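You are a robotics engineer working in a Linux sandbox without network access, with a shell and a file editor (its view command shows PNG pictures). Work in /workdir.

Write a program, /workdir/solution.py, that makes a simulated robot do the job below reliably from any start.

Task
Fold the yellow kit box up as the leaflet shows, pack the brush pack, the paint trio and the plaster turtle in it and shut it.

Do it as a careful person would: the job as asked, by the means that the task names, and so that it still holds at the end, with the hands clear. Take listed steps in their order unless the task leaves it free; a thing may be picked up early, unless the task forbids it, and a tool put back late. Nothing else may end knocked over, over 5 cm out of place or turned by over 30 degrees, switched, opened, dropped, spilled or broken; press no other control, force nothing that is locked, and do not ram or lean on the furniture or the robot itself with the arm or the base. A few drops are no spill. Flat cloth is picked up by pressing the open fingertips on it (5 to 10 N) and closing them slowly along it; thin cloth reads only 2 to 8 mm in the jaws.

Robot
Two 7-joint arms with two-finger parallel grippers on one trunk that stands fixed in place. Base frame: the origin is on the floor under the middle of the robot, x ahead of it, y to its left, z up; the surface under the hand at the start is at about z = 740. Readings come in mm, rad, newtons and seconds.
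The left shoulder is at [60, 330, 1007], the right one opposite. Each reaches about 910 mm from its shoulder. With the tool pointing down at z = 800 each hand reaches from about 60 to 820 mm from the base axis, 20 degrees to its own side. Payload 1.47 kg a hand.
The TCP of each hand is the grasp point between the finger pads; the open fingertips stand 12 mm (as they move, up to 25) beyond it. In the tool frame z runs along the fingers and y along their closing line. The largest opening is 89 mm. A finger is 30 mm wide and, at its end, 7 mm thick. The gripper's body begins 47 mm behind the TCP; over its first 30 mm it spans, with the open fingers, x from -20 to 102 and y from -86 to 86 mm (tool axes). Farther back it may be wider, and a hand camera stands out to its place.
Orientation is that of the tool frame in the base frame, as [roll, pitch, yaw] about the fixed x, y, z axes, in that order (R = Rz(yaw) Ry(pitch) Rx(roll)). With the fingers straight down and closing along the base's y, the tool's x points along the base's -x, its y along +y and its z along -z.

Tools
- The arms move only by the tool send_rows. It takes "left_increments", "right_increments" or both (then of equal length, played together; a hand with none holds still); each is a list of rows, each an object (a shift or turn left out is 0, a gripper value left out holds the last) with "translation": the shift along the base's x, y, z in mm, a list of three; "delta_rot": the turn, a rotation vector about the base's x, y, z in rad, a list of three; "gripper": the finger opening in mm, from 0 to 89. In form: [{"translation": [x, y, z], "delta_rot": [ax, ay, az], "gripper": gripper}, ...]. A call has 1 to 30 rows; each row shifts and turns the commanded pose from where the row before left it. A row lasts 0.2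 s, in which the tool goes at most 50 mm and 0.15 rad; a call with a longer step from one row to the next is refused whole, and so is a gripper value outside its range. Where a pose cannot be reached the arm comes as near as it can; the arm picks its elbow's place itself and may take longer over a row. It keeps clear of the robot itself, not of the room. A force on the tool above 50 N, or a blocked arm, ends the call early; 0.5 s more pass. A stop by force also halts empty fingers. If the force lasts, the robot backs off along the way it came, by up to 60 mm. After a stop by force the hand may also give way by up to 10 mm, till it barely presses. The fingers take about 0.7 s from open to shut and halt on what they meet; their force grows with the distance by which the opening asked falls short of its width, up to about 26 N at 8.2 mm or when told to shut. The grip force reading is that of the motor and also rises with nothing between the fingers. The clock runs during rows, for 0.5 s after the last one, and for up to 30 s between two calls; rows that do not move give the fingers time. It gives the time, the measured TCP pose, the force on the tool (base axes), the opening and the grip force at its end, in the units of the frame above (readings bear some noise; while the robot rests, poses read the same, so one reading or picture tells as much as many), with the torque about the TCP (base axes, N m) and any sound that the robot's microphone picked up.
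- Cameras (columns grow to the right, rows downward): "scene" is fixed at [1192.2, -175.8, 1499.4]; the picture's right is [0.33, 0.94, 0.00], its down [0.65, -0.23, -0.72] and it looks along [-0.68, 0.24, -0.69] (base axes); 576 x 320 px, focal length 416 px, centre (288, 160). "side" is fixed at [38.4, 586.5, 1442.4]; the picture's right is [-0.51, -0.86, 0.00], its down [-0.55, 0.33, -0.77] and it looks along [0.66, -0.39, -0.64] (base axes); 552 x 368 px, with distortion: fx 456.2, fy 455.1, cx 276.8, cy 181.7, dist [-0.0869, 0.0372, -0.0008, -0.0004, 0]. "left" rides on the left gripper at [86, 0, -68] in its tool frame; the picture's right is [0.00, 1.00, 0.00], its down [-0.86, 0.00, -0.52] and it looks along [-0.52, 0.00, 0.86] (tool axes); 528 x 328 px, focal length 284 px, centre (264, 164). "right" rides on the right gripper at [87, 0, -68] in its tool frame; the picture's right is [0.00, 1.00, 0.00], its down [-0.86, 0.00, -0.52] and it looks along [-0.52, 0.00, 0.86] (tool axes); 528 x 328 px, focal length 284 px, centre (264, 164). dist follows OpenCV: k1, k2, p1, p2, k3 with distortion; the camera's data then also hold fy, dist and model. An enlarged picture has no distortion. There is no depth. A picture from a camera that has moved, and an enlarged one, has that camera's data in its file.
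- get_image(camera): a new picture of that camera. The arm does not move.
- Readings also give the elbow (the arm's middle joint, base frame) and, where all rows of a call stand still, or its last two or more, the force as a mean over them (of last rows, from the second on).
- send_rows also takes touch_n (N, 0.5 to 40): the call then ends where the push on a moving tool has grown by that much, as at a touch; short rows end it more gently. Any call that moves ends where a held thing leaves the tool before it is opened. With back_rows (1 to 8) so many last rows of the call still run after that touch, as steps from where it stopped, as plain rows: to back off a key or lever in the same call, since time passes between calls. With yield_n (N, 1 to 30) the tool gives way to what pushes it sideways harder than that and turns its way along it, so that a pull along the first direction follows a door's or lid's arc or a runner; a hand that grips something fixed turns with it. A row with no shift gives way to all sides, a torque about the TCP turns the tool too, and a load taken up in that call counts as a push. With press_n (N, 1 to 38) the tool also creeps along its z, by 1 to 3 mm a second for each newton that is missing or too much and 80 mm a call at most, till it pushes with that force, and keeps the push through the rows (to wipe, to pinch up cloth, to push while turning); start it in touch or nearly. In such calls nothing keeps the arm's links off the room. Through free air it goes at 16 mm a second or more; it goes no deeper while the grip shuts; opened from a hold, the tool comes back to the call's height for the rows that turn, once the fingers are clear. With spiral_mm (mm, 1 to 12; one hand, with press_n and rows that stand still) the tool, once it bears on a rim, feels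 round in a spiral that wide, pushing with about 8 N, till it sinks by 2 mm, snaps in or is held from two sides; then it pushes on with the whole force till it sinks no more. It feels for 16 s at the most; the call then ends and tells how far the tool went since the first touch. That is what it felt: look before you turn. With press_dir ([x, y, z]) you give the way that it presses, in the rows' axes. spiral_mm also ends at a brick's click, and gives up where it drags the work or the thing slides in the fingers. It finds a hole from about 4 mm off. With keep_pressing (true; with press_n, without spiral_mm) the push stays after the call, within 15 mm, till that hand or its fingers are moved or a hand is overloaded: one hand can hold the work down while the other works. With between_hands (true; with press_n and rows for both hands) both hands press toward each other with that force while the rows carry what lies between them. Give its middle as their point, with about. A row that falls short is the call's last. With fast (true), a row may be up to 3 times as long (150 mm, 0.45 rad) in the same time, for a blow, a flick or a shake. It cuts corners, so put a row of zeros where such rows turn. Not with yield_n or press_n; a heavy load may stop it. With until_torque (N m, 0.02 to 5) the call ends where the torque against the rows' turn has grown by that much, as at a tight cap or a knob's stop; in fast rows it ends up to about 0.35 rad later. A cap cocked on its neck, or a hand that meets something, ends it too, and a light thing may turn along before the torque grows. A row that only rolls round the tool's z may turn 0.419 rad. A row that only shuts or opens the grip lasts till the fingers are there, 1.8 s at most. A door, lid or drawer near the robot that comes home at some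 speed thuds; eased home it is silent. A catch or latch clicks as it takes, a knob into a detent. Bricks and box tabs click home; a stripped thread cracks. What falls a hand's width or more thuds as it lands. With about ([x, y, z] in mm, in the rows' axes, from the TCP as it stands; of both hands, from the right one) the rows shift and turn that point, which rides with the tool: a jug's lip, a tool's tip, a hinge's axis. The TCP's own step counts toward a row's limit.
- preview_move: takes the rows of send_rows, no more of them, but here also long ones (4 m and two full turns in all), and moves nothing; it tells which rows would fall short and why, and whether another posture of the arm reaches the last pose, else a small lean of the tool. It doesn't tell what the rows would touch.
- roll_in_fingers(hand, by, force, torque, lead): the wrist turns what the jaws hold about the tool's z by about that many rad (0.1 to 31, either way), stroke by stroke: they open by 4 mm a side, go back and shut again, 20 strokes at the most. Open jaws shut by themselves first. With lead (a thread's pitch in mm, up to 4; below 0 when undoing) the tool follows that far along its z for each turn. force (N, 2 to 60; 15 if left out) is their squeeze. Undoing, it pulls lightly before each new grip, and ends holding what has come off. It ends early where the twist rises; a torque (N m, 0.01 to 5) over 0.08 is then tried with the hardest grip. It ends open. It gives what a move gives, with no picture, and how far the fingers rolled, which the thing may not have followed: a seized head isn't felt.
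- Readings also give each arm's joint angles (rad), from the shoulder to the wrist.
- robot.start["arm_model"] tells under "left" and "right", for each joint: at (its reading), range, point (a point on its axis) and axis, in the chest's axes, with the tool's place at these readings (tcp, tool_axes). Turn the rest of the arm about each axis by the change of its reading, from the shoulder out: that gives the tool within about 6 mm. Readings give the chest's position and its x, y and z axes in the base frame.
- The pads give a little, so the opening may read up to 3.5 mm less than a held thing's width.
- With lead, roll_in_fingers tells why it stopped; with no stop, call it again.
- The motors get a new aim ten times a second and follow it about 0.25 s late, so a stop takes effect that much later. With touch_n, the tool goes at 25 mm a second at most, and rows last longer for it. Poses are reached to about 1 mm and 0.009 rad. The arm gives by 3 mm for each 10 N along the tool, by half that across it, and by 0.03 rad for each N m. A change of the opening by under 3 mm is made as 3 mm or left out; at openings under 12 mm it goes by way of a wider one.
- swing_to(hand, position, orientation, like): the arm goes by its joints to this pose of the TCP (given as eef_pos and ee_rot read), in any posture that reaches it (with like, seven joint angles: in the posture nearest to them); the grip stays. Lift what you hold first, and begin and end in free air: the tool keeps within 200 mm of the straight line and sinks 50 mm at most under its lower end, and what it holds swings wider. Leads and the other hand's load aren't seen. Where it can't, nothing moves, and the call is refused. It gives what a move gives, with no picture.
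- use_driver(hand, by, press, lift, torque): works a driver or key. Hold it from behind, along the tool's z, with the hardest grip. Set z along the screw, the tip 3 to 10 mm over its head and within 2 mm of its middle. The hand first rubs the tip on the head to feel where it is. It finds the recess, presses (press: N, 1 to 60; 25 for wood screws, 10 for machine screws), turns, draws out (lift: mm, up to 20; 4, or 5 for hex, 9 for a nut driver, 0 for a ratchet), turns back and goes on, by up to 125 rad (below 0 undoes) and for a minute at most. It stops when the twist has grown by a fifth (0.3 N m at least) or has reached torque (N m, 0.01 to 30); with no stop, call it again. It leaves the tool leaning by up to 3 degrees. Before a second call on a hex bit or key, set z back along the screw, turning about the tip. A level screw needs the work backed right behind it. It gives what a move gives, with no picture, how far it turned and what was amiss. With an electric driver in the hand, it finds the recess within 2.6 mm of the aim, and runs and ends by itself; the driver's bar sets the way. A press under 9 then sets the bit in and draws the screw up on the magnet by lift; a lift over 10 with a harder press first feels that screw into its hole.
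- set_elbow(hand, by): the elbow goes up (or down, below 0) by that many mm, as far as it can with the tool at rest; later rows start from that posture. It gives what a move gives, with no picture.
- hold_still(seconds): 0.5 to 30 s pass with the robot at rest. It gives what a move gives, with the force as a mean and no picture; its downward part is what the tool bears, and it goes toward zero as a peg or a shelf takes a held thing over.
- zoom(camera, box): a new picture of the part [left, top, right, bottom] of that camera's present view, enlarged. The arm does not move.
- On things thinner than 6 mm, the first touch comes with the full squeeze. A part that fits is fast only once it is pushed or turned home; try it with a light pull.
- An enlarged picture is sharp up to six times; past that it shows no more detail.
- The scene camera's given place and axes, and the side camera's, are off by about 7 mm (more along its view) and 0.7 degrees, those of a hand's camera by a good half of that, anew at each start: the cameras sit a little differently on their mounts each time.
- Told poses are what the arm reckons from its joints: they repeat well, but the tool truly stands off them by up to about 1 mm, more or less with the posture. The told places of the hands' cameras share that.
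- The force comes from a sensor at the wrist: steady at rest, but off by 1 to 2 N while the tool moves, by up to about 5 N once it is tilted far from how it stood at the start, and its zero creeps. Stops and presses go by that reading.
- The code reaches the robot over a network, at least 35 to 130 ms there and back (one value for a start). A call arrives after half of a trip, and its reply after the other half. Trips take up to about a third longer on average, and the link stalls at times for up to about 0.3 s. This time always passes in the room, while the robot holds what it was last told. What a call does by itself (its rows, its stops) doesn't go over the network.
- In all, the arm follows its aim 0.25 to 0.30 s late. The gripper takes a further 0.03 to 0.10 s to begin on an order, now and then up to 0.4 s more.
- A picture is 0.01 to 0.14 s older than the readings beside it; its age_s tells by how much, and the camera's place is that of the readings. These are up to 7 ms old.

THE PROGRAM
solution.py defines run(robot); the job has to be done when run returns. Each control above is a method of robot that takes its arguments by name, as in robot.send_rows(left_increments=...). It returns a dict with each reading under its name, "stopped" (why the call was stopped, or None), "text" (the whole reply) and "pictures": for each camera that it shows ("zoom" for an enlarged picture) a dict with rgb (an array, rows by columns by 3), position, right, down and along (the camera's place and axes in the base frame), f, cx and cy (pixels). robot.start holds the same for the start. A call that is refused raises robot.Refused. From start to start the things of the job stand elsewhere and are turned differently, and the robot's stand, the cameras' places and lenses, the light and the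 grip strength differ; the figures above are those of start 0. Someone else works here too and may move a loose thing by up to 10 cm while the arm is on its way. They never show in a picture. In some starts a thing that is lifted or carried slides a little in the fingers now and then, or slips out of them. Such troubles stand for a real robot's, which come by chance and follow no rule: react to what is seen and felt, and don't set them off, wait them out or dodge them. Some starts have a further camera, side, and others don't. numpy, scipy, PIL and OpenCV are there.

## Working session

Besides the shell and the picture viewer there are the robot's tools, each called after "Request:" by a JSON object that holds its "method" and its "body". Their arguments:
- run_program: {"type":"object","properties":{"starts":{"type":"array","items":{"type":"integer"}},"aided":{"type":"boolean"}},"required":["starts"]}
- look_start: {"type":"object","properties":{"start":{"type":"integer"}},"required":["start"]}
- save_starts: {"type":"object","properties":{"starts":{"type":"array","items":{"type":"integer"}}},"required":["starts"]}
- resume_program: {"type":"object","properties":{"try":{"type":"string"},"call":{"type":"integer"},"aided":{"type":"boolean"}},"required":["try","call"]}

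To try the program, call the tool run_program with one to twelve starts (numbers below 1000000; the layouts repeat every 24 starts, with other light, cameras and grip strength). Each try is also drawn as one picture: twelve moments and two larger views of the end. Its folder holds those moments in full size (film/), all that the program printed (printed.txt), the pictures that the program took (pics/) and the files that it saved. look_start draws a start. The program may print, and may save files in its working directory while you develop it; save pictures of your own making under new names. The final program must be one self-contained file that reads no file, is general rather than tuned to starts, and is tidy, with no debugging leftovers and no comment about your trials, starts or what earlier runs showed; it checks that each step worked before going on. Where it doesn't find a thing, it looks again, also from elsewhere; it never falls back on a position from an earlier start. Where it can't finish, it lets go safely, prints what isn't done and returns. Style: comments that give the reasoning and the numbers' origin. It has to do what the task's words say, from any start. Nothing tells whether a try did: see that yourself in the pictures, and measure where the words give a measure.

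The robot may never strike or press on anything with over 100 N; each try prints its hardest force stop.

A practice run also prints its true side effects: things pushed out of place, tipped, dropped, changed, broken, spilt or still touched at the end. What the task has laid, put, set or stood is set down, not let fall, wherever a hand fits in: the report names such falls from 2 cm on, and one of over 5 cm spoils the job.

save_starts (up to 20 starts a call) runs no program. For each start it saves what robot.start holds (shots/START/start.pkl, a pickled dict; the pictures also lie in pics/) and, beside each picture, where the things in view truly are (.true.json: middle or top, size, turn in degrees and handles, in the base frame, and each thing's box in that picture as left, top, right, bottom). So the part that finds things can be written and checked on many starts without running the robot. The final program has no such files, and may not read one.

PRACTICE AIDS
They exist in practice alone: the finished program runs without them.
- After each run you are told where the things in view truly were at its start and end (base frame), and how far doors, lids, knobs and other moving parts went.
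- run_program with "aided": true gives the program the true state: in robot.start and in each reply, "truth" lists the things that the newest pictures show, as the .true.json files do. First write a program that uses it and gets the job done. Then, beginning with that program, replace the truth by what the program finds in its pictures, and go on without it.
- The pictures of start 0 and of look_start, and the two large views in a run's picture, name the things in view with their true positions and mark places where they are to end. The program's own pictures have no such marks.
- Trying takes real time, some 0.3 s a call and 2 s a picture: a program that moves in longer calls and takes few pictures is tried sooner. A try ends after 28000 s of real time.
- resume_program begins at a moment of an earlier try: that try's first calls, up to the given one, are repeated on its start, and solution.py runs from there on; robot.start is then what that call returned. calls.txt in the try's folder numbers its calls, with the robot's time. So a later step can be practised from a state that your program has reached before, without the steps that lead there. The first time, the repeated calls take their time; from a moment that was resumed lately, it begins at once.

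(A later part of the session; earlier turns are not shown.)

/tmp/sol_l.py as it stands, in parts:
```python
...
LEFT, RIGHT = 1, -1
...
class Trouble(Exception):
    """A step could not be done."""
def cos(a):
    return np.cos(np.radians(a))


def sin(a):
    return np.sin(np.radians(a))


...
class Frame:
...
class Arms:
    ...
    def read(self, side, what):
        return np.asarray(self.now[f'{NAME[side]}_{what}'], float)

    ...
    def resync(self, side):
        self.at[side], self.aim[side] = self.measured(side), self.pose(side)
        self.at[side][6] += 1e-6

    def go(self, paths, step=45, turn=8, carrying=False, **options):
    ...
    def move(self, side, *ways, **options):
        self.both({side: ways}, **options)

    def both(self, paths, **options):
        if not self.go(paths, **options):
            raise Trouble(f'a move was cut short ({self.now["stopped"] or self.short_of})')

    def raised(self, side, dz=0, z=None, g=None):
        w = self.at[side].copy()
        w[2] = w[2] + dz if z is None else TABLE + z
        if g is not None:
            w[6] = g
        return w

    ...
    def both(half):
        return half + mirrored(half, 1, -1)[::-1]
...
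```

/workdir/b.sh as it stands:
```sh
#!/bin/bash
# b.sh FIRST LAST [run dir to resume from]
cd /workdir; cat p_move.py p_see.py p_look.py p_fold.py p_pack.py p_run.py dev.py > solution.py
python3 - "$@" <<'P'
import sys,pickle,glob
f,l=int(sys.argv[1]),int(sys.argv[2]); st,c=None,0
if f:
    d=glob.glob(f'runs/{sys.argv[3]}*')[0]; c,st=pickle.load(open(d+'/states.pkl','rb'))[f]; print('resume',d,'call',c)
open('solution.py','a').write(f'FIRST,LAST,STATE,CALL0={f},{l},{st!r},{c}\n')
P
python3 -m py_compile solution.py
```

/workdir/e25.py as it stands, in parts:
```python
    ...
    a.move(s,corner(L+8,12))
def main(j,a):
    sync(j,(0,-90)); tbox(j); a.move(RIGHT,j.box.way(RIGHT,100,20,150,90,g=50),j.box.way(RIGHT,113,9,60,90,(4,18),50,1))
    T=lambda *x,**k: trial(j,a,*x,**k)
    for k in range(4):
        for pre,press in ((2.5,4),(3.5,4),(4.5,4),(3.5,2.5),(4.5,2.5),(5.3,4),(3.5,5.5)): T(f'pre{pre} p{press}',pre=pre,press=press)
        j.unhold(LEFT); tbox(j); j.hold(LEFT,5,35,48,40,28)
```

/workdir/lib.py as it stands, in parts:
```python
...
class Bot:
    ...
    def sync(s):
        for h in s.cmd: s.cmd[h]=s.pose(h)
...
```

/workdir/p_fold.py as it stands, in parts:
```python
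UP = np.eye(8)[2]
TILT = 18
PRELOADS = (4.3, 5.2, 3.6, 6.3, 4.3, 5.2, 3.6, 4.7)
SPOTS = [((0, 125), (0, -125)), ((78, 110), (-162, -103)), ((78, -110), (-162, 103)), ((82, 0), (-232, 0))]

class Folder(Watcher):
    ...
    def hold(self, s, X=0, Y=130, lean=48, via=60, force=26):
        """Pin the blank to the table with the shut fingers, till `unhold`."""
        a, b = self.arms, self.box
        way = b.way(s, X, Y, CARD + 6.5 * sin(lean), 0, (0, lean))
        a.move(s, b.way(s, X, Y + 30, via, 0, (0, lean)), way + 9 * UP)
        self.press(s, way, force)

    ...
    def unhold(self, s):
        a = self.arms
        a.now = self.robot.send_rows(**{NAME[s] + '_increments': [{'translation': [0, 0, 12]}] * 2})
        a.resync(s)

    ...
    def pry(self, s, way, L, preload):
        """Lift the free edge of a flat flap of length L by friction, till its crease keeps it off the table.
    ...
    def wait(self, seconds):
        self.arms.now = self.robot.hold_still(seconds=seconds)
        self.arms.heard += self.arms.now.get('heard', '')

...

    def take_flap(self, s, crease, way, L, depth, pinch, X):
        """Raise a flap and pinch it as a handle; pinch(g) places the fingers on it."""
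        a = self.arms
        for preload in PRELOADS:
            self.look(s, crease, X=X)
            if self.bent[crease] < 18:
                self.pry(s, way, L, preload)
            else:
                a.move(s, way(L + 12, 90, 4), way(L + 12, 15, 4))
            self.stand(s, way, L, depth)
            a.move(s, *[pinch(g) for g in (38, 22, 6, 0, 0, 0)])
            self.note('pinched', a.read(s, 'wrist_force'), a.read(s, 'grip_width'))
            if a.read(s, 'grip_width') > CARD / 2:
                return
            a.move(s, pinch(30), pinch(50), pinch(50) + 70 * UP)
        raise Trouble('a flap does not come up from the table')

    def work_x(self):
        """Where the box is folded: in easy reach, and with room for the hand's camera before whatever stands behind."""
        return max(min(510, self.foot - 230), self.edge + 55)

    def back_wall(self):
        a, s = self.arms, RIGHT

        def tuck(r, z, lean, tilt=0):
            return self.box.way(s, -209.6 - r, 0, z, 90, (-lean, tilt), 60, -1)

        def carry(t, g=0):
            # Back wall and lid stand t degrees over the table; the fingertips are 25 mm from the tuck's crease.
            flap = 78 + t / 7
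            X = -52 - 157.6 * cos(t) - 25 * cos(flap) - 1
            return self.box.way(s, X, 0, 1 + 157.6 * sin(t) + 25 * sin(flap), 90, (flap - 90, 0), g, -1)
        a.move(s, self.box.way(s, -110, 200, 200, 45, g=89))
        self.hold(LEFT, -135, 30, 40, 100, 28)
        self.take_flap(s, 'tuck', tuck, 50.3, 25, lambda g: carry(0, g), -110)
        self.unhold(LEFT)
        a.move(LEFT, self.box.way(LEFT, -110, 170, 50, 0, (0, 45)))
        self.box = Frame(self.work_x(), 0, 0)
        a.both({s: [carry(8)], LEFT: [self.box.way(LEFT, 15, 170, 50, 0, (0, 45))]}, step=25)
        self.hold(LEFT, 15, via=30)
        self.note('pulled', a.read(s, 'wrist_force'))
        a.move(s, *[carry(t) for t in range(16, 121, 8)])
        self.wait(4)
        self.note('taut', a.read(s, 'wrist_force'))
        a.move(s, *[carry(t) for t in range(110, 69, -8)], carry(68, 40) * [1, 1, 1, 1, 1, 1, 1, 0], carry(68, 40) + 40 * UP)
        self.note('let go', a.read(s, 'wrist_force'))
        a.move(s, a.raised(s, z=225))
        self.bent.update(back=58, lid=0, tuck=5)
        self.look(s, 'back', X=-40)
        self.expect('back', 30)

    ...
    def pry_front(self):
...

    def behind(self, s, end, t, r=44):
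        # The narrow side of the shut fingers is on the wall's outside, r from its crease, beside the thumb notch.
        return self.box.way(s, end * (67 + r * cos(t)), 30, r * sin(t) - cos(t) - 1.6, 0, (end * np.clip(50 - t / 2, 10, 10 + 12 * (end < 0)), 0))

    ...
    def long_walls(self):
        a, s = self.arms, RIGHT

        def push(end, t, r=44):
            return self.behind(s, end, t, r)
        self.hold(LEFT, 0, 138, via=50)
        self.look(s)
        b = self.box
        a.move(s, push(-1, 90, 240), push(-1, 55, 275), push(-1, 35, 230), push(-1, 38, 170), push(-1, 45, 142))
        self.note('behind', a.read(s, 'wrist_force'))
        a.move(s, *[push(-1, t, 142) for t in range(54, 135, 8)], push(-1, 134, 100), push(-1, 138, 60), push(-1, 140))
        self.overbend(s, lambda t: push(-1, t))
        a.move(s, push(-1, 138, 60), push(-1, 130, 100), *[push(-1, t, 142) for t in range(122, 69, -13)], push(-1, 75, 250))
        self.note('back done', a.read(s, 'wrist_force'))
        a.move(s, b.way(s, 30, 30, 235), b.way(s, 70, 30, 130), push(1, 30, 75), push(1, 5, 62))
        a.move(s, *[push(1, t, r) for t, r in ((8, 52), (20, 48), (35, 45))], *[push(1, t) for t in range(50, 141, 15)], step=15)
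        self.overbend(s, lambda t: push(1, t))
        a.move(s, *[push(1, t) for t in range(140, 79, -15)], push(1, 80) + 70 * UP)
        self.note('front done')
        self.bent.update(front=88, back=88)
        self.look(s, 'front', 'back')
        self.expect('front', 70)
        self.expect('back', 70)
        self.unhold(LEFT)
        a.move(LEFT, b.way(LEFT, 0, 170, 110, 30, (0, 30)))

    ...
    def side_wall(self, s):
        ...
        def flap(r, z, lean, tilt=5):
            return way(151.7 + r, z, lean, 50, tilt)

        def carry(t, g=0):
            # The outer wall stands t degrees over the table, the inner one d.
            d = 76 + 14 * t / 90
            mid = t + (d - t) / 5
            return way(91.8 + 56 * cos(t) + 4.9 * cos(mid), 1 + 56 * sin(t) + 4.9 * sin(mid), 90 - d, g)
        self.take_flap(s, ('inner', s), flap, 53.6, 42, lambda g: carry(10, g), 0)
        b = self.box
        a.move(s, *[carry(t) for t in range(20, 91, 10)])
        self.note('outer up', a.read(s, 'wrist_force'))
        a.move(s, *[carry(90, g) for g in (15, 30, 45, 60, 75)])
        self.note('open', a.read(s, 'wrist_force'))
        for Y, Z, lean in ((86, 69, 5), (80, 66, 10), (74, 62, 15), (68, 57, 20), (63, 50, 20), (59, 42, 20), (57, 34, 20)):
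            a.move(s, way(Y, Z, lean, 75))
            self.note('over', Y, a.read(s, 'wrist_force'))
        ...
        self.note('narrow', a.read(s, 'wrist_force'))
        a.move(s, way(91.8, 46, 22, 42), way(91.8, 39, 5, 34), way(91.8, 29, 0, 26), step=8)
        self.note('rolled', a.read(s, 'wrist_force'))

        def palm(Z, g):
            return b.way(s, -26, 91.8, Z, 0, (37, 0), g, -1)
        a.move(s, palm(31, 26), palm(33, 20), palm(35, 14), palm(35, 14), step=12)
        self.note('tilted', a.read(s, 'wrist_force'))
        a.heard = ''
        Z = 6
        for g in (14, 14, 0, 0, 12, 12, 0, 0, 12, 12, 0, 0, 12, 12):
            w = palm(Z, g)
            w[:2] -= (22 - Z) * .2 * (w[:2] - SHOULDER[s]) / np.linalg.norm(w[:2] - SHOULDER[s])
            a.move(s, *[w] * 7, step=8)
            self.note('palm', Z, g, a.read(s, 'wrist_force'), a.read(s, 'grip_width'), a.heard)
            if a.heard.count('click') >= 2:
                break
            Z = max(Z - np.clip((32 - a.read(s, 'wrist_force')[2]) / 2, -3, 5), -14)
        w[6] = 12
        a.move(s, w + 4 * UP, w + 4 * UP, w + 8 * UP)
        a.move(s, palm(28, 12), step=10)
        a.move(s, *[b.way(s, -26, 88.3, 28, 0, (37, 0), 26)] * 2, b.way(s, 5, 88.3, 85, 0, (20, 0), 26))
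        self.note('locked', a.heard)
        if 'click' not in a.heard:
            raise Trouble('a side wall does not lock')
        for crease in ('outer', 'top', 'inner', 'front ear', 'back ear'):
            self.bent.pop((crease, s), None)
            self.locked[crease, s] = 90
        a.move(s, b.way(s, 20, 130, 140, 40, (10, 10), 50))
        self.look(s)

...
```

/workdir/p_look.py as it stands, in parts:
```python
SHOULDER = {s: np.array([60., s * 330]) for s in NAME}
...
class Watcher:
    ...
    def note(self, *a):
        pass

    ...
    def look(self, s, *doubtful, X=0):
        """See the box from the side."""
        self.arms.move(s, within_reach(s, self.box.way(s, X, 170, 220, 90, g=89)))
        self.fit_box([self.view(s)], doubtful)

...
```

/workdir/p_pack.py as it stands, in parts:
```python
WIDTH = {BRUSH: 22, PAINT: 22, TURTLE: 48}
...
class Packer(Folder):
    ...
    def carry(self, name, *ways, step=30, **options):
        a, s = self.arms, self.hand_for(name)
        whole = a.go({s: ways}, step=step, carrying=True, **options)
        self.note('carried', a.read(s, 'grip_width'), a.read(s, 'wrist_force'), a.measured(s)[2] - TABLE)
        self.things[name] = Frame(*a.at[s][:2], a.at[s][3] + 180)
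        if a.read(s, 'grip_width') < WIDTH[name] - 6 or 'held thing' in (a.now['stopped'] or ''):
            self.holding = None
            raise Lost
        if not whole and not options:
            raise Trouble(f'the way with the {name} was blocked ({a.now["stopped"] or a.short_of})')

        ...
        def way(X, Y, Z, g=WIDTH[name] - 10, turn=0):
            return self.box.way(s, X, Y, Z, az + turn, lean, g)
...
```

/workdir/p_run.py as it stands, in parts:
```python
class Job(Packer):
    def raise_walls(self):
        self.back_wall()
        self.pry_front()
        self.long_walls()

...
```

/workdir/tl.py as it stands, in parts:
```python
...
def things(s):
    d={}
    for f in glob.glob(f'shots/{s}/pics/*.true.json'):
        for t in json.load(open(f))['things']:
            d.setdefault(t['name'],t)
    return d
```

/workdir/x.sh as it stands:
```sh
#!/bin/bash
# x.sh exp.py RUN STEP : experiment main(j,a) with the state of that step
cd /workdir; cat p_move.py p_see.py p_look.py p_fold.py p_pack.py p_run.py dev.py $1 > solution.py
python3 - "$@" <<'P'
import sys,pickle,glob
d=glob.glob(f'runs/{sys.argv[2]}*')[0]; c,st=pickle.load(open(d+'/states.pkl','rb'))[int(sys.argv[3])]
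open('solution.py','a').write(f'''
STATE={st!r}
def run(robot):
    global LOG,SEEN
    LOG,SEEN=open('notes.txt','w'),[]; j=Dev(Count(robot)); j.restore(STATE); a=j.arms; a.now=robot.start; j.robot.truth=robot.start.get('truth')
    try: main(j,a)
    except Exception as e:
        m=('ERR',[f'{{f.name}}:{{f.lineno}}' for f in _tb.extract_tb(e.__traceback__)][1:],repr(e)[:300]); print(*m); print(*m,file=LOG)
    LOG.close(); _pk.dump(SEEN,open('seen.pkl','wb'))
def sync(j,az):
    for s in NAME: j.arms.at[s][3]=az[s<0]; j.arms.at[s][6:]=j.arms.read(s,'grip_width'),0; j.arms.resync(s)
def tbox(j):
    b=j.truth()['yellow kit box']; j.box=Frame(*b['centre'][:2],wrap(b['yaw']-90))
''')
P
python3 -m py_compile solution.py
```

```bash
cd /workdir
sed -n '/== 5/,$p' runs/061_start95/notes.txt | sed 's/front=.. back=.. //; s/Rfe=[0-9]* //; s/Rbe=[0-9]* //' | cut -c1-170; echo; sed -n '/== 6/,$p' runs/061_start74/notes.txt | sed 's/front=.. back=.. //' | cut -c1-170
```

```text
== 5 locking the first side wall (call 220)
222 t389 seen [507.3   6.2   1.5] ERR[1.3 1.2 0.5] moved[ 1.  -0.1  0.6] Li=0 Lfe=89 Lbe=90 tuck=1 lid=2 n=164 stray=0.000 | front=91 back=91 Lfe=93 Rfe=90 Rbe=91 box=506
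224 t394 down 0.6 [-1.1 -1.3  4. ] | Lfe=93 Lbe=90 box=506,5,0,1,0
225 t396 at edge 1.5 [-0.8  4.   4.9] | Lfe=93 Lbe=90 box=506,5,0,1,0
226 t399 lifting [-1.4  2.5  3.4] | Lfe=93 Lt=14 Li=38 box=506,5,0,1,0
228 t403 stood [0.2 0.6 0.8] | Lfe=93 Lbe=90 Lo=9 Lt=15 Li=48 box=506,5,0,1,0
229 t405 pinched [ 0.3 -3.   1. ] 2.0 | Lfe=93 Lbe=90 Lo=10 Lt=16 Li=51 box=506,5,0,1,0
230 t407 outer up [-1.6  0.8  1. ] | Lfe=93 Lbe=90 Lo=88 Lt=-2 Li=3 box=506,5,0,1,0
231 t409 open [0.5 0.  0.8] | front=91 Lfe=93 Lbe=90 Lo=89 Lt=3 Li=16 box=506,5,0,1,0
232 t410 over 86 [0.3 0.  0.9] | front=91 Lfe=93 Lbe=90 Lo=90 Lt=7 Li=23 box=506,5,0,1,0
233 t411 over 80 [-1.4  2.7  3.3] | front=91 Lfe=93 Lbe=91 Lo=90 Lt=17 Li=36 box=506,5,0,1,0
234 t412 over 74 [0.1 1.2 4.2] | Lfe=93 Lbe=92 Lo=90 Lt=46 Li=37 box=506,5,0,1,0
235 t413 over 68 [ 0.6 -1.   3.2] | Lfe=93 Lbe=91 Lo=90 Lt=73 Li=37 box=506,5,0,1,0
236 t413 over 63 [ 0.  -1.   4.2] | Lfe=93 Lbe=90 Lo=90 Lt=89 Li=34 box=506,5,0,1,0
237 t414 over 59 [-1.4 -1.7  2.3] | Lfe=89 Lbe=89 Lo=89 Lt=98 Li=41 box=506,5,0,1,0
238 t415 over 57 [-0.9 -1.7  2.4] | Lfe=89 Lbe=89 Lo=89 Lt=100 Li=49 box=506,5,0,1,0
240 t420 behind [-0.9 -0.6  1.7] | Lfe=89 Lbe=89 Lo=50 Lt=56 Li=24 box=506,5,0,1,0
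241 t422 upright [-2.   0.   2.5] | Lfe=90 Lbe=90 Lo=88 Lt=56 Li=24 box=506,5,0,1,0
242 t423 narrow [-1.2 -0.1  2.4] | Lfe=90 Lbe=90 Lo=89 Lt=56 Li=24 box=506,5,0,1,0
243 t426 rolled [ 1.1 -1.7  0.4] | Lfe=90 Lbe=90 Lo=90 Lt=101 Li=43 box=506,5,0,1,0
244 t428 tilted [-0.6 -4.1 -2.1] | Lfe=90 Lbe=89 Lo=89 Lt=100 Li=64 box=506,5,0,2,0
   STOP 245 stopped in row 4 (left hand): the held thing left the tool; the commanded pose is now the measured one
246 t432 palm 6 14 [-1.4  0.2 19.7] 16.0  | Lfe=89 Lbe=90 Lo=89 Lt=84 Li=85 box=506,5,0,2,0
247 t434 palm 1.0 14 [-4.3  1.8 28.1] 16.0  | Lfe=89 Lbe=90 Lo=89 Lt=84 Li=85 box=506,5,0,2,0
248 t436 palm -0.9 0 [ 2.8 -8.9 28.9] 15.6  | Lfe=89 Lbe=89 Lo=89 Lt=84 Li=86 box=506,5,0,2,0
249 t438 palm -2.5 0 [-5.6 -3.4 38.1] 15.6  | Lfe=89 Lbe=89 Lo=89 Lt=83 Li=88 box=506,5,0,2,0
250 t440 palm 0.5 12 [-4.3  0.3 27.3] 15.1  | Lfe=89 Lbe=89 Lo=89 Lt=82 Li=88 box=506,5,0,2,0
251 t442 palm -1.8 12 [-3.6  1.6 33.2] 15.1  | Lfe=89 Lbe=89 Lo=89 Lt=82 Li=88 box=506,5,0,2,0
252 t444 palm -1.2 0 [-5.8 -4.4 35.9] 12.4  | Lfe=90 Lbe=89 Lo=89 Lt=77 Li=97 box=506,5,0,2,0
253 t446 palm 0.7 0 [-5.6 -4.9 29.4] 10.9  | Lfe=90 Lbe=90 Lo=90 Lt=75 Li=101 box=506,5,0,2,0
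254 t448 palm -0.6 12 [-5.3  3.2 30.7] 12.4  | Lfe=90 Lbe=90 Lo=90 Lt=74 Li=102 box=506,5,0,2,0
255 t450 palm -1.2 12 [-6.   3.4 32.7] 12.4  | Lfe=90 Lbe=90 Lo=90 Lt=74 Li=102 box=506,5,0,2,0
256 t452 palm -0.9 0 [ 3.3 -7.4 20.4] 9.5  | Lfe=90 Lbe=90 Lo=90 Lt=74 Li=104 box=506,5,0,2,0
257 t454 palm -5.9 0 [-5.8 -1.1 33.8] 8.8  | Lfe=90 Lbe=90 Lo=90 Lt=74 Li=104 box=506,5,0,2,0
258 t456 palm -5.0 12 [-7.1  4.7 38.9] 12.4  | Lfe=92 Lbe=92 Lo=90 Lt=73 Li=105 box=506,5,0,2,0
259 t458 palm -2.0 12 [-7.3  3.7 34. ] 12.4  | Lfe=92 Lbe=92 Lo=90 Lt=72 Li=105 box=506,5,0,2,0
262 t462 locked  | Lfe=90 Lbe=90 Lo=90 Lt=73 Li=104 box=506,5,0,2,0
ERR 5 locking the first side wall ['first_side:1240', 'side_wall:933'] Trouble('a side wall does not lock')

== 6 locking the second side wall (call 248)
250 t445 seen [504.1   3.9   1. ] ERR[ 1.1 -0.1 -0. ] moved[-1.  -1.9  0.3] Rfe=88 Rbe=91 tuck=3 lid=-1 n=184 stray=0.000 | front=90 tuck=4 Rfe=92 Rbe=92 box=503,4,0,1,0
253 t450 hold [-2.9  1.5 29. ] [0.6 0.8 0.1] | box=503,3,0,1,0
255 t452 seen [503.8   1.9   1. ] ERR[ 0.8 -1.1  0. ] moved[-0.2 -2.   0.1] Ri=3 Rfe=87 Rbe=90 tuck=1 lid=-1 n=163 stray=0.000 | front=90 back=91 Rfe=92 box=503,3,0,1,0
257 t457 down 0.4 [-1.2 -0.5  4.1] | Rfe=92 box=503,3,0,1,0
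258 t458 at edge 2.0 [-0.2 -6.7  4.9] | Rfe=92 box=503,3,0,1,0
259 t462 lifting [ 0.2 -4.6  3.8] | Rfe=92 Rt=12 Ri=43 box=504,3,0,1,0
261 t466 stood [ 0.5 -1.7  0.2] | front=90 Rfe=92 Rbe=92 Ro=9 Rt=14 Ri=51 box=504,3,0,1,0
262 t468 pinched [ 1.5  0.  -0.4] 2.0 | front=90 Rfe=92 Rbe=92 Ro=10 Rt=16 Ri=51 box=504,3,0,1,0
263 t470 outer up [-1.5 -1.3  2.4] | front=90 Rfe=92 Ro=90 Rt=-2 Ri=2 box=504,3,0,1,0
264 t472 open [ 0.5 -1.8  0.5] | front=90 Rfe=92 Rbe=92 Ro=90 Rt=3 Ri=16 box=504,3,0,1,0
265 t473 over 86 [ 0.6 -1.2  1.4] | front=90 Rfe=92 Ro=90 Rt=8 Ri=27 box=504,3,0,1,0
266 t474 over 80 [-0.6 -4.1  2.7] | front=90 Rfe=92 Ro=90 Rt=22 Ri=40 box=504,3,0,1,0
267 t475 over 74 [ 0.8 -0.6  2.5] | front=90 Rfe=92 Ro=90 Rt=56 Ri=38 box=504,3,0,1,0
268 t476 over 68 [-0.6 -0.3  1.9] | front=90 Rfe=92 Ro=90 Rt=73 Ri=39 box=504,3,0,1,0
269 t477 over 63 [ 0.4 -0.7  2.1] | front=90 Rfe=92 Ro=87 Rt=88 Ri=36 box=504,3,0,1,0
270 t478 over 59 [0.3 0.5 1.2] | front=90 Rfe=90 Ro=88 Rt=93 Ri=45 box=504,3,0,1,0
271 t478 over 57 [0.3 0.1 1.5] | Rfe=90 Ro=89 Rt=100 Ri=48 box=504,3,0,1,0
273 t483 behind [ 0.3 -0.2 -0.4] | front=90 Rfe=89 Rbe=89 Ro=50 Rt=55 Ri=26 box=504,3,0,1,0
274 t485 upright [ 0.1 -1.2 -0.4] | front=90 Rfe=90 Ro=90 Rt=55 Ri=26 box=504,3,0,1,0
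275 t486 narrow [ 0.7 -1.5  0.3] | Rfe=91 Rbe=92 Ro=90 Rt=55 Ri=26 box=504,4,0,1,0
276 t489 rolled [ 0.7 -2.5  2.2] | front=90 Rfe=92 Rbe=92 Ro=90 Rt=101 Ri=44 box=504,4,0,1,0
277 t491 tilted [ 3.6  1.1 -0.5] | front=90 Rfe=90 Rbe=90 Ro=89 Rt=100 Ri=64 box=503,4,0,0,0
   STOP 278 stopped in row 5 (right hand): the force on the tool passed its limit at 50 N (the readings are from after the
ERR 6 locking the second side wall ['second_side:1246', 'side_wall:922', 'move:154', 'both:158'] Trouble('a move was cut short (stopped in row 5 (right hand): the force o
```

```bash
cd /workdir; cat > lk.py <<'P'
import sys,glob,re
for d in sorted(glob.glob(f'runs/{sys.argv[1]}*')):
    out=[]
    for l in open(d+'/notes.txt'):
        w=l.split()
        def ang():
            g=lambda k:(re.findall(rf'[LR]{k}=(-?\d+)',l) or ['-'])[-1]
            return f"{g('o')}/{g('t')}/{g('i')}"
        if l.startswith('== 5') or l.startswith('== 6'): out.append('\n'+d[-3:]+' '+l[3])
        if len(w)>2 and w[2] in('upright','narrow','rolled','tilted'): out.append(w[2][0]+ang())
        if len(w)>2 and w[2]=='palm':
            f=re.findall(r'\[(.*?)\]',l)[0].split(); gw=l.split(']')[1].split()[0]; out.append(f"[Z{float(w[3]):.0f} g{w[4]}:{gw} F{float(f[2]):.0f} {ang()}{' C' if 'click' in l else ''}]")
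    print(*out,end='')
P
python3 lk.py 061
```

```text
t72 5 u89/55/24 n90/55/24 r90/100/45 t89/98/66 [Z6 g14:15.9 F18 89/84/85] [Z1 g14:15.9 F28 89/84/85] [Z-1 g0:11.2 F24 89/75/100] [Z-5 g0:9.2 F37 90/74/104] [Z-2 g12:12.0 F34 90/72/105] [Z-2 g12:12.0 F31 90/72/105] [Z-2 g0:6.8 F25 90/84/96] [Z-6 g0:6.8 F32 90/91/89 C] 
t72 6 u88/55/24 n88/55/24 r90/101/45 t89/94/71 [Z6 g14:17.2 F20 89/90/78] [Z1 g14:17.6 F26 89/89/79] [Z-2 g0:12.4 F31 89/78/96] [Z-2 g0:11.6 F36 89/76/98] [Z-1 g12:11.6 F28 89/76/98] [Z-3 g12:11.6 F31 89/76/98] [Z-3 g0:10.0 F28 90/74/103] [Z-5 g0:9.6 F33 90/74/103] [Z-5 g12:12.4 F33 90/73/104] [Z-4 g12:12.4 F32 90/74/104] [Z-4 g0:6.8 F16 90/87/93] [Z-9 g0:6.4 F26 90/93/87 C]
t73 5 u88/55/23 n89/55/23 r90/102/44 t89/99/64 [Z6 g14:18.5 F25 89/95/70] [Z3 g14:18.7 F26 89/94/72] [Z-0 g0:9.7 F35 90/74/103] [Z1 g0:7.7 F28 90/73/106] [Z-0 g12:11.7 F30 90/72/107] [Z-2 g12:12.1 F30 90/72/107] [Z-2 g0:6.4 F36 90/86/94] [Z-0 g0:6.4 F29 90/90/91 C] 
t73 6 u88/55/24 n88/55/24 r89/100/45 t89/99/64 [Z6 g14:18.5 F28 89/97/67] [Z4 g14:18.5 F29 89/96/69] [Z3 g0:6.8 F21 90/92/89 C]
t74 5 u87/53/30 n86/53/30 r89/98/51 t89/99/64 [Z6 g14:18.7 F27 89/98/67] [Z4 g14:18.7 F28 89/96/68] [Z2 g0:7.6 F27 90/73/105] [Z-1 g0:7.6 F32 90/73/106] [Z-0 g12:11.5 F30 90/72/107] [Z-1 g12:11.5 F32 90/72/107] [Z-1 g0:6.8 F25 90/88/93] [Z-5 g0:6.5 F34 90/92/89 C] 
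t74 6 u90/55/26 n90/55/26 r90/101/44 t89/100/64
t75 5 u87/56/23 n88/56/23 r90/102/45 t90/84/96 [Z6 g14:13.6 F18 90/91/89 C] 
t75 6 u88/55/23 n88/55/23 r90/102/43 t89/85/81 [Z6 g14:15.0 F22 89/83/87] [Z1 g14:15.7 F29 89/83/87] [Z-0 g0:9.4 F29 90/74/103] [Z-2 g0:8.0 F35 90/74/105] [Z-0 g12:11.9 F31 90/72/106] [Z-1 g12:11.9 F31 90/72/106] [Z-1 g0:6.6 F33 90/86/95] [Z-1 g0:6.3 F34 90/91/90 C]
t84 5 u90/55/24 n89/55/24 r90/101/44 t89/98/66 [Z6 g14:16.0 F18 89/84/86] [Z1 g14:16.0 F28 89/84/86] [Z-1 g0:9.5 F26 90/74/103] [Z-4 g0:8.8 F34 90/74/104] [Z-3 g12:12.5 F34 90/73/105] [Z-2 g12:12.5 F33 90/73/105] [Z-1 g0:6.8 F31 90/85/96] [Z-2 g0:6.5 F20 90/90/91 C] 
t84 6 u87/55/24 n88/55/24 r89/100/44 t89/99/65 [Z6 g14:17.5 F27 89/95/71] [Z3 g14:18.0 F28 89/94/72] [Z1 g0:8.0 F25 90/74/104] [Z-2 g0:8.0 F32 90/74/105] [Z-2 g12:12.0 F29 90/72/106] [Z-4 g12:12.0 F30 90/72/106] [Z-5 g0:6.5 F21 90/89/92 C]
t88 5 u89/55/24 n90/55/24 r90/102/43 t89/100/64 [Z6 g14:17.7 F24 89/90/77] [Z2 g14:18.1 F32 89/90/78] [Z2 g0:14.8 F29 89/82/89] [Z0 g0:13.7 F36 89/80/92] [Z2 g12:13.7 F33 89/79/93] [Z2 g12:13.7 F28 89/79/93] [Z0 g0:11.2 F38 89/75/100] [Z3 g0:8.4 F25 90/73/105] [Z-0 g12:12.0 F36 90/73/105] [Z2 g12:12.0 F32 90/73/105] [Z2 g0:8.0 F25 90/73/106] [Z-2 g0:6.8 F28 90/90/90 C] 
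t88 6 u88/55/26 n88/54/26 r89/99/47 t89/98/67 [Z6 g14:16.0 F21 89/84/85] [Z1 g14:16.0 F31 89/84/85] [Z0 g0:14.8 F29 89/82/89] [Z-1 g0:14.4 F26 89/81/90] [Z-4 g12:14.4 F42 89/81/91] [Z-1 g12:14.4 F35 89/81/91] [Z1 g0:10.1 F34 90/74/102] [Z2 g0:8.0 F32 90/73/105] [Z2 g12:12.0 F32 90/72/107] [Z2 g12:12.0 F32 90/72/106] [Z1 g0:6.8 F28 90/82/98] [Z-0 g0:6.5 F28 90/90/90 C]
t92 5 u89/55/23 n89/55/23 r90/101/43 t89/100/64 [Z6 g14:16.4 F18 90/84/85] [Z1 g14:16.4 F27 89/85/84] [Z-2 g0:12.2 F30 89/78/96] [Z-2 g0:11.5 F30 89/76/99] [Z-4 g12:12.9 F33 90/76/99] [Z-3 g12:12.9 F33 89/76/98] [Z-2 g0:8.0 F29 90/73/106] [Z-4 g0:6.3 F33 90/82/99] [Z-3 g12:12.2 F31 90/96/84 C] 
t92 6 u87/56/24 n87/56/24 r90/102/44 t89/99/65 [Z6 g14:17.8 F25 89/94/72] [Z3 g14:17.8 F26 89/91/76] [Z-1 g0:11.9 F32 89/77/97] [Z-1 g0:10.8 F33 89/75/100] [Z-0 g12:11.5 F28 90/75/100] [Z-2 g12:11.5 F31 89/75/100] [Z-2 g0:6.6 F34 90/80/101] [Z-1 g0:6.3 F26 90/89/91 C]
t95 5 u88/56/24 n89/56/24 r90/101/43 t89/100/64 [Z6 g14:16.0 F20 89/84/85] [Z1 g14:16.0 F28 89/84/85] [Z-1 g0:15.6 F29 89/84/86] [Z-2 g0:15.6 F38 89/83/88] [Z0 g12:15.1 F27 89/82/88] [Z-2 g12:15.1 F33 89/82/88] [Z-1 g0:12.4 F36 89/77/97] [Z1 g0:10.9 F29 90/75/101] [Z-1 g12:12.4 F31 90/74/102] [Z-1 g12:12.4 F33 90/74/102] [Z-1 g0:9.5 F20 90/74/104] [Z-6 g0:8.8 F34 90/74/104] [Z-5 g12:12.4 F39 90/73/105] [Z-2 g12:12.4 F34 90/72/105]
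```

```bash
cd /workdir; grep -h -B2 -A3 "STOP" runs/061*/notes.txt | grep -A4 -B1 "carried" | grep -A3 -B1 STOP | cut -c1-150 | head -40; echo; grep -c "gripped" runs/061*/notes.txt | tr '\n' ' '; echo; grep -h "packed" runs/061*/notes.txt | cut -d' ' -f4- | cut -d'|' -f1| grep -v "False" | cut -c1-110; for d in runs/061*; do echo $d $(grep -c "stroke" $d/notes.txt) $(grep "seen" $d/notes.txt | grep -o "ERR\[[^]]*\]" | tr -d 'ER[]' | awk '{for(i=1;i<=3;i++){v=$i<0?-$i:$i; if(v>m[i])m[i]=v}} END{print m[1],m[2],m[3]}') $(grep "seen" $d/notes.txt | grep -o "moved\[[^]]*\]" | tr -d 'moved[]' | awk '{v=sqrt($1*$1+$2*$2); if(v>m)m=v} END{print m}') $(grep -o "stray=[0-9.]*" $d/notes.txt | sort | tail -1); done
```

```text
runs/061_start72/notes.txt:5 runs/061_start73/notes.txt:4 runs/061_start74/notes.txt:2 runs/061_start75/notes.txt:12 runs/061_start77/notes.txt:1 runs/061_start81/notes.txt:3 runs/061_start84/notes.txt:5 runs/061_start88/notes.txt:12 runs/061_start92/notes.txt:5 runs/061_start95/notes.txt:1 
brush pack [22.5 18.4] 90.2 True true [522.0, 20.0, 750.0] 92.0 0 
paint trio [ -8.7 -57.6] -16.9 True true [493.0, -56.0, 751.0] 176.0 0 
plaster turtle [-15.6  14.3] -179.8 True true [478.0, 17.0, 751.0] -178.0 0 
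brush pack [22.1 18.8] 90.6 True true [523.0, 28.0, 750.0] -87.0 0 
paint trio [-11.2 -50.8] 1.5 True true [494.0, -45.0, 751.0] 177.0 0 
plaster turtle [-16.1  13.4] -0.9 True true [477.0, 24.0, 751.0] -178.0 0 
brush pack [20.6 16.3] 90.5 True true [522.0, 20.0, 750.0] 93.0 0 
paint trio [-11.5 -52.4] 173.5 True true [493.0, -50.0, 751.0] -3.0 0 
the plaster turtle ['<lambda>:1290', 'pack:1223'] Trouble('the plaster turtle could not be packed')
brush pack [23.5 19.5] 90.5 True true [525.0, 30.0, 750.0] 92.0 0 
paint trio [-10.6 -54.6] 174.4 True true [494.0, -47.0, 751.0] -4.0 0 
plaster turtle [-16.1  11.9] 179.7 True true [480.0, 24.0, 751.0] -179.0 0 
brush pack [21.7 18.1] 90.4 True true [461.0, 21.0, 750.0] 91.0 0 
paint trio [ -9.7 -52. ] 168.3 True true [431.0, -51.0, 751.0] -3.0 0 
the plaster turtle ['<lambda>:1290', 'pack:1223'] Trouble('the plaster turtle could not be packed')
brush pack [23.5 17.7] 90.3 True true [528.0, 19.0, 750.0] -89.0 0 
paint trio [-11.4 -54.4] 174.1 True true [495.0, -53.0, 751.0] -5.0 0 
plaster turtle [-15.  14.] -180.0 True true [482.0, 17.0, 751.0] -179.0 0 
runs/061_start72 7 10.7 1.8 1. 63.2826 stray=0.008
runs/061_start73 4 2.2 3 0.8 15.5438 stray=0.002
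runs/061_start74 3 2.3 2.1 0.9 16.2595 stray=0.002
runs/061_start75 3 3.4 2. 0.6 34.4675 stray=0.003
runs/061_start77 4 2.5 2.2 0.5 14.7513 stray=0.001
runs/061_start81 7 1. 3.6 0.6 40.9236 stray=0.002
runs/061_start84 4 1.7 3 1.1 13.1552 stray=0.002
runs/061_start88 7 1.8 1.8 0.6 53.451 stray=0.008
runs/061_start92 6 2.2 2.6 0.6 49.6971 stray=0.004
runs/061_start95 4 1.5 1.3 0.6 15.4302 stray=0.005
```

```bash
cd /workdir; cp p_fold.py p_fold_c10.py; python3 - <<'P'
s=open('p_pack.py').read()
s=s.replace("""        self.things[name] = Frame(*a.at[s][:2], a.at[s][3] + 180)
        if a.read(s, 'grip_width') < WIDTH[name] - 6 or 'held thing' in (a.now['stopped'] or ''):
            self.holding = None
""","""        if a.read(s, 'grip_width') < WIDTH[name] - 6 or 'held thing' in (a.now['stopped'] or ''):
            self.holding, self.things[name] = None, Frame(*a.at[s][:2], a.at[s][3] + 180)
""")
open('p_pack.py','w').write(s)
s=open('p_fold.py').read()
s=s.replace("PRELOADS = (4.3, 5.2, 3.6, 6.3, 4.3, 5.2, 3.6, 4.7)\n","")
s=s.replace("def take_flap(self, s, crease, way, L, depth, pinch, X):","def take_flap(self, s, crease, way, L, preload, depth, pinch, X):")
s=s.replace("""        for preload in PRELOADS:
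            self.look(s, crease, X=X)""","""        for more in (0, .8, -.7, 1.5, .4, -.3):
            self.look(s, crease, X=X)""")
s=s.replace("self.pry(s, way, L, preload)\n","self.pry(s, way, L, preload + more)\n")
s=s.replace("self.take_flap(s, ('inner', s), flap, 53.6, 42,","self.take_flap(s, ('inner', s), flap, 53.6, 4.8, 42,")
old=s[s.index("    def back_wall(self):"):s.index("    def behind(self")]
new='''    def crease_long_walls(self):
        a, s = self.arms, RIGHT

        def tuck(r, z, lean, tilt=0):
            return self.box.way(s, -209.6 - r, 0, z, 90, (-lean, tilt), 60, -1)

        def carry(t, hinge=-52, g=0):
            # All between the hinge and the tuck stands t degrees over the table; the fingertips are 25 mm from the tuck's crease.
            flap, R = 78 + t / 7, 209.6 + hinge
            X = hinge - R * cos(t) - 25 * cos(flap) - 1
            return self.box.way(s, X, 0, 1 + R * sin(t) + 25 * sin(flap), 90, (flap - 90, 0), g, -1)

        def aside(X):
            return self.box.way(LEFT, X, 170, 55, 0, (0, 45))
        a.move(s, self.box.way(s, -110, 200, 200, 45, g=89))
        self.hold(LEFT, -135, 30, 40, 100, 28)
        self.take_flap(s, 'tuck', tuck, 50.3, 5.8, 25, lambda g: carry(0, g=g), -110)
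        self.unhold(LEFT)
        a.move(LEFT, aside(-110))
        self.box = Frame(self.work_x(), 0, 0)
        a.both({s: [carry(8)], LEFT: [aside(82)]}, step=25)
        self.hold(LEFT, 82, 45, via=30)
        self.note('pulled', a.read(s, 'wrist_force'))
        a.move(s, *[carry(t, 52) for t in range(8, 57, 6)])
        self.wait(3)
        self.note('front taut', a.read(s, 'wrist_force'))
        a.move(s, *[carry(t, 52) for t in range(50, 25, -6)])
        self.unhold(LEFT)
        a.move(LEFT, a.raised(LEFT, z=55), aside(82))
        self.note('front free', a.read(s, 'wrist_force'))
        a.both({s: [carry(16, 52), carry(8)], LEFT: [aside(82), aside(15)]}, step=25)
        self.hold(LEFT, 15, via=30)
        a.move(s, *[carry(t) for t in range(16, 121, 8)])
        self.wait(4)
        self.note('taut', a.read(s, 'wrist_force'))
        a.move(s, *[carry(t) for t in range(110, 69, -8)], carry(68, g=40) * [1, 1, 1, 1, 1, 1, 1, 0], carry(68, g=40) + 40 * UP)
        self.note('let go', a.read(s, 'wrist_force'))
        a.move(s, a.raised(s, z=225))
        self.bent.update(front=22, back=58, lid=0, tuck=5)
        self.look(s, 'back', 'front')
        self.expect('back', 40)
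        self.expect('front', 14)

    def expect(self, crease, least):
        if self.bent[crease] < least:
            raise Trouble(f'the crease {crease} stands at {self.bent[crease]:.0f} degrees only')

'''
s=s.replace(old,new)
s=s.replace("""        self.hold(LEFT, 0, 138, via=50)
        self.look(s)
        b = self.box
""","""        b = self.box
""")
old=s[s.index("        a.heard = ''\n        Z = 6"):s.index("        a.move(s, palm(28, 12), step=10)")]
new='''        a.heard, Z, force = '', 18, 8
        for g in (14, 0, 0, 12) + (0, 0, 12) * 6:
            w = palm(Z, g)
            w[:2] -= (22 - Z) * .2 * (w[:2] - SHOULDER[s]) / np.linalg.norm(w[:2] - SHOULDER[s])
            whole = a.go({s: [w] * 7}, step=6)
            self.note('palm', Z, g, a.read(s, 'wrist_force'), a.read(s, 'grip_width'), a.heard)
            if a.heard.count('click') >= 2:
                break
            if g == 0:
                force = 30 if a.read(s, 'grip_width') < 8.5 else 8
            Z = np.clip(Z - (force - a.read(s, 'wrist_force')[2]) / 1.8, -14, 24) if whole else Z + 6
        w[6] = 12
        a.move(s, w + 4 * UP, w + 4 * UP, w + 8 * UP)
'''
s=s.replace(old,new)
open('p_fold.py','w').write(s)
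s=open('p_run.py').read()
s=s.replace("        self.back_wall()\n        self.pry_front()\n","        self.crease_long_walls()\n")
open('p_run.py','w').write(s)
P
python3 - <<'P'
s=open('/workdir/p_fold.py').read()
i=s.index("        a.heard, Z, force = '', 18, 8"); j=s.index("        for crease in ('outer', 'top'")
body=s[i:j].replace('self.','j.').replace('\n    ','\n')[4:]
open('/workdir/e26.py','w').write('''def main(j,a):
    s=LEFT; sync(j,(0,-90)); a.at[s][7]=-1; a.at[s][6]=14; a.resync(s); b=j.box=Frame(507.3,6.2,1.5)
    def palm(Z, g): return b.way(s, -26, 91.8, Z, 0, (37, 0), g, -1)
'''+body)
P
./x.sh e26.py 061_start95 5; cat e26.py | head -12; cat t5.py | head -30
```

```text
def main(j,a):
    s=LEFT; sync(j,(0,-90)); a.at[s][7]=-1; a.at[s][6]=14; a.resync(s); b=j.box=Frame(507.3,6.2,1.5)
    def palm(Z, g): return b.way(s, -26, 91.8, Z, 0, (37, 0), g, -1)
    a.heard, Z, force = '', 18, 8
    for g in (14, 0, 0, 12) + (0, 0, 12) * 6:
        w = palm(Z, g)
        w[:2] -= (22 - Z) * .2 * (w[:2] - SHOULDER[s]) / np.linalg.norm(w[:2] - SHOULDER[s])
        whole = a.go({s: [w] * 7}, step=6)
        j.note('palm', Z, g, a.read(s, 'wrist_force'), a.read(s, 'grip_width'), a.heard)
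        if a.heard.count('click') >= 2:
            break
        if g == 0:
from lr import *
import sys,os,time
PARTS='p_move.py p_see.py p_look.py p_fold.py p_pack.py p_run.py dev.py'.split()
ns=load(*PARTS); st,first,last=map(int,sys.argv[1:4])
r=lsim.Robot(st,seed=st); r.eye=lsim.A([330,-330,250]); r.snaps=sys.argv[4].split(',') if len(sys.argv)>4 else ()
d=f'/tmp/l{st}'; os.makedirs(d,exist_ok=True); os.chdir(d)
old=pickle.load(open('all.pkl','rb')) if os.path.exists('all.pkl') else {}
ns.update(FIRST=first,LAST=last)
if first: r.load(f'{d}/ls_{first}.pkl'); ns['STATE']=old[first][1]
sv=r.save; r.save=lambda f: sv(f.replace('/tmp',d))
t0=time.time(); ns['run'](r); r.report(); old.update(pickle.load(open('states.pkl','rb'))); pickle.dump(old,open('all.pkl','wb')); print('real',round(time.time()-t0))
if r.film: r.sheet('/workdir/v/a.png')
```

Request:
{"method": "resume_program", "body": {"try": "061_start95", "call": 244, "aided": true}}

```text
start 95: the program ran to its end; ended at 440 s after 6 calls; force stops 0; side effects: kit box is still touched; picture: runs/062_start95/film.png
truly, at the start (base frame, mm): yellow kit box middle [612.0, -47.0, 741.0], turned 144.0 degrees; brush pack middle [702.0, -435.0, 748.0], turned -61.0 degrees; yellow kit box inside top [609.0, -50.0, 742.0], turned 144.0 degrees; paint trio middle [781.0, -272.0, 749.0], turned 64.0 degrees; plaster turtle middle [587.0, 356.0, 749.0], turned 35.0 degrees; yellow kit box right inner wall middle [467.0, 59.0, 741.0], turned to 0.0 degrees (shut 90.0, open 0.0); yellow kit box right wall top middle [491.0, 41.0, 741.0], turned to 0.0 degrees (shut 90.0, open 0.0); yellow kit box right outer wall middle [516.0, 24.0, 741.0], turned to -0.0 degrees (shut 90.0, open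 0.0); yellow kit box right front ear middle [568.0, 82.0, 741.0], turned to -0.0 degrees (shut 90.0, open 0.0); yellow kit box right back ear middle [476.0, -44.0, 741.0], turned to 0.0 degrees (shut 90.0, open 0.0); yellow kit box tuck flap middle [473.0, -236.0, 741.0], turned to -0.0 degrees (shut 90.0, open 0.0); yellow kit box right lid wing middle [434.0, -115.0, 741.0], turned to 0.0 degrees (shut 90.0, open 0.0); yellow kit box front wall middle [659.0, 17.0, 741.0], turned to 0.0 degrees (shut 90.0, open 0.0); yellow kit box back wall middle [564.0, -111.0, 741.0], turned to -0.0 degrees (shut 90.0, open 0.0); yellow kit box lid middle [518.0, -175.0, 741.0], turned to -0.0 degrees (shut 90.0, open 0.0); yellow kit box left lid wing middle [600.0, -237.0, 741.0], turned to 0.0 degrees (shut 90.0, open 0.0)
truly, at the end (base frame, mm): yellow kit box middle [506.0, 5.0, 741.0], turned 92.0 degrees; brush pack middle [702.0, -435.0, 748.0], turned -61.0 degrees; yellow kit box inside top [502.0, 5.0, 742.0], turned 92.0 degrees; paint trio middle [557.0, -341.0, 749.0], turned 180.0 degrees; plaster turtle middle [587.0, 356.0, 749.0], turned 35.0 degrees; yellow kit box left front ear middle [537.0, -82.0, 767.0], turned to 90.0 degrees (shut 90.0, open 0.0); yellow kit box left back ear middle [479.0, -84.0, 767.0], turned to 90.6 degrees (shut 90.0, open 0.0); yellow kit box right wall top middle [503.0, 94.0, 797.0], turned to 95.8 degrees (shut 90.0, open 0.0); yellow kit box left outer wall middle [509.0, -114.0, 741.0], turned to 0.2 degrees (shut 90.0, open 0.0); yellow kit box right lid wing middle [453.0, 107.0, 849.0], turned to 0.6 degrees (shut 90.0, open 0.0); yellow kit box front wall middle [557.0, 7.0, 769.0], turned to 90.9 degrees (shut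 90.0, open 0.0); yellow kit box right outer wall middle [503.0, 96.0, 769.0], turned to 89.6 degrees (shut 90.0, open 0.0); yellow kit box right inner wall middle [503.0, 91.0, 769.0], turned to 84.1 degrees (shut 90.0, open 0.0); yellow kit box right front ear middle [532.0, 94.0, 767.0], turned to 89.7 degrees (shut 90.0, open 0.0); yellow kit box back wall middle [454.0, 3.0, 769.0], turned to 90.7 degrees (shut 90.0, open 0.0); yellow kit box right back ear middle [474.0, 93.0, 767.0], turned to 89.5 degrees (shut 90.0, open 0.0)
truly, parts that move: yellow kit box right inner wall turns from 90 (shut) to 0 (open) degrees: 0 at the start, 0 to 105.2 on the way, 84.1 at the end; yellow kit box right wall top turns from 90 (shut) to 0 (open) degrees: 0 at the start, -1.7 to 101.3 on the way, 95.8 at the end; yellow kit box right outer wall turns from 90 (shut) to 0 (open) degrees: -0 at the start, -0.2 to 90.5 on the way, 89.6 at the end; yellow kit box right front ear turns from 90 (shut) to 0 (open) degrees: -0 at the start, -31.4 to 160.9 on the way, 89.7 at the end; yellow kit box right back ear turns from 90 (shut) to 0 (open) degrees: 0 at the start, -36.8 to 158.1 on the way, 89.5 at the end; yellow kit box tuck flap turns from 90 (shut) to 0 (open) degrees: -0 at the start, -26.9 to 77.8 on the way, 4.2 at the end; yellow kit box right lid wing turns from 90 (shut) to 0 (open) degrees: 0 at the start, 0 to 0.8 on the way, 0.6 at the end; yellow kit box front wall turns from 90 (shut) to 0 (open) degrees: 0 at the start, 0 to 154.2 on the way, 90.9 at the end
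```

```bash
cd /workdir; cut -c1-170 runs/062*/notes.txt; ./b.sh 3 6 061_start77; grep -n "== " runs/061_start77/notes.txt
```

```text
1 t431 palm 18 14 [-1.7 -4.3 13.5] 17.2  | front=91 back=91 Lfe=90 Lbe=89 Lo=89 Lt=98 Li=66 Rfe=90 Rbe=91 box=506,5,0,2,0
2 t434 palm 21.1 0 [ 1.1 -9.9  7.3] 6.5  | front=91 back=91 Lfe=90 Lbe=90 Lo=90 Lt=75 Li=105 Rfe=90 Rbe=91 box=506,5,0,2,0
   HEARD 3 click, click
3 t436 palm 8.4 0 [-2.1 -6.9 28.6] 6.8 click, click | front=91 back=91 Lfe=90 Lbe=90 Lo=90 Lt=92 Li=88 Rfe=90 Rbe=91 box=506,5,0,2,0
6 t440 locked click, click | front=91 back=91 Lfe=90 Lbe=90 Lo=90 Lt=96 Li=84 Rfe=90 Rbe=91 box=506,5,0,2,0
resume runs/061_start77 call 67
1:== 0 finding the blank and the things (call 0)
7:== 1 making room (call 22)
15:== 2 squaring the blank (call 36)
29:== 3 raising the front and back walls (call 67)
```

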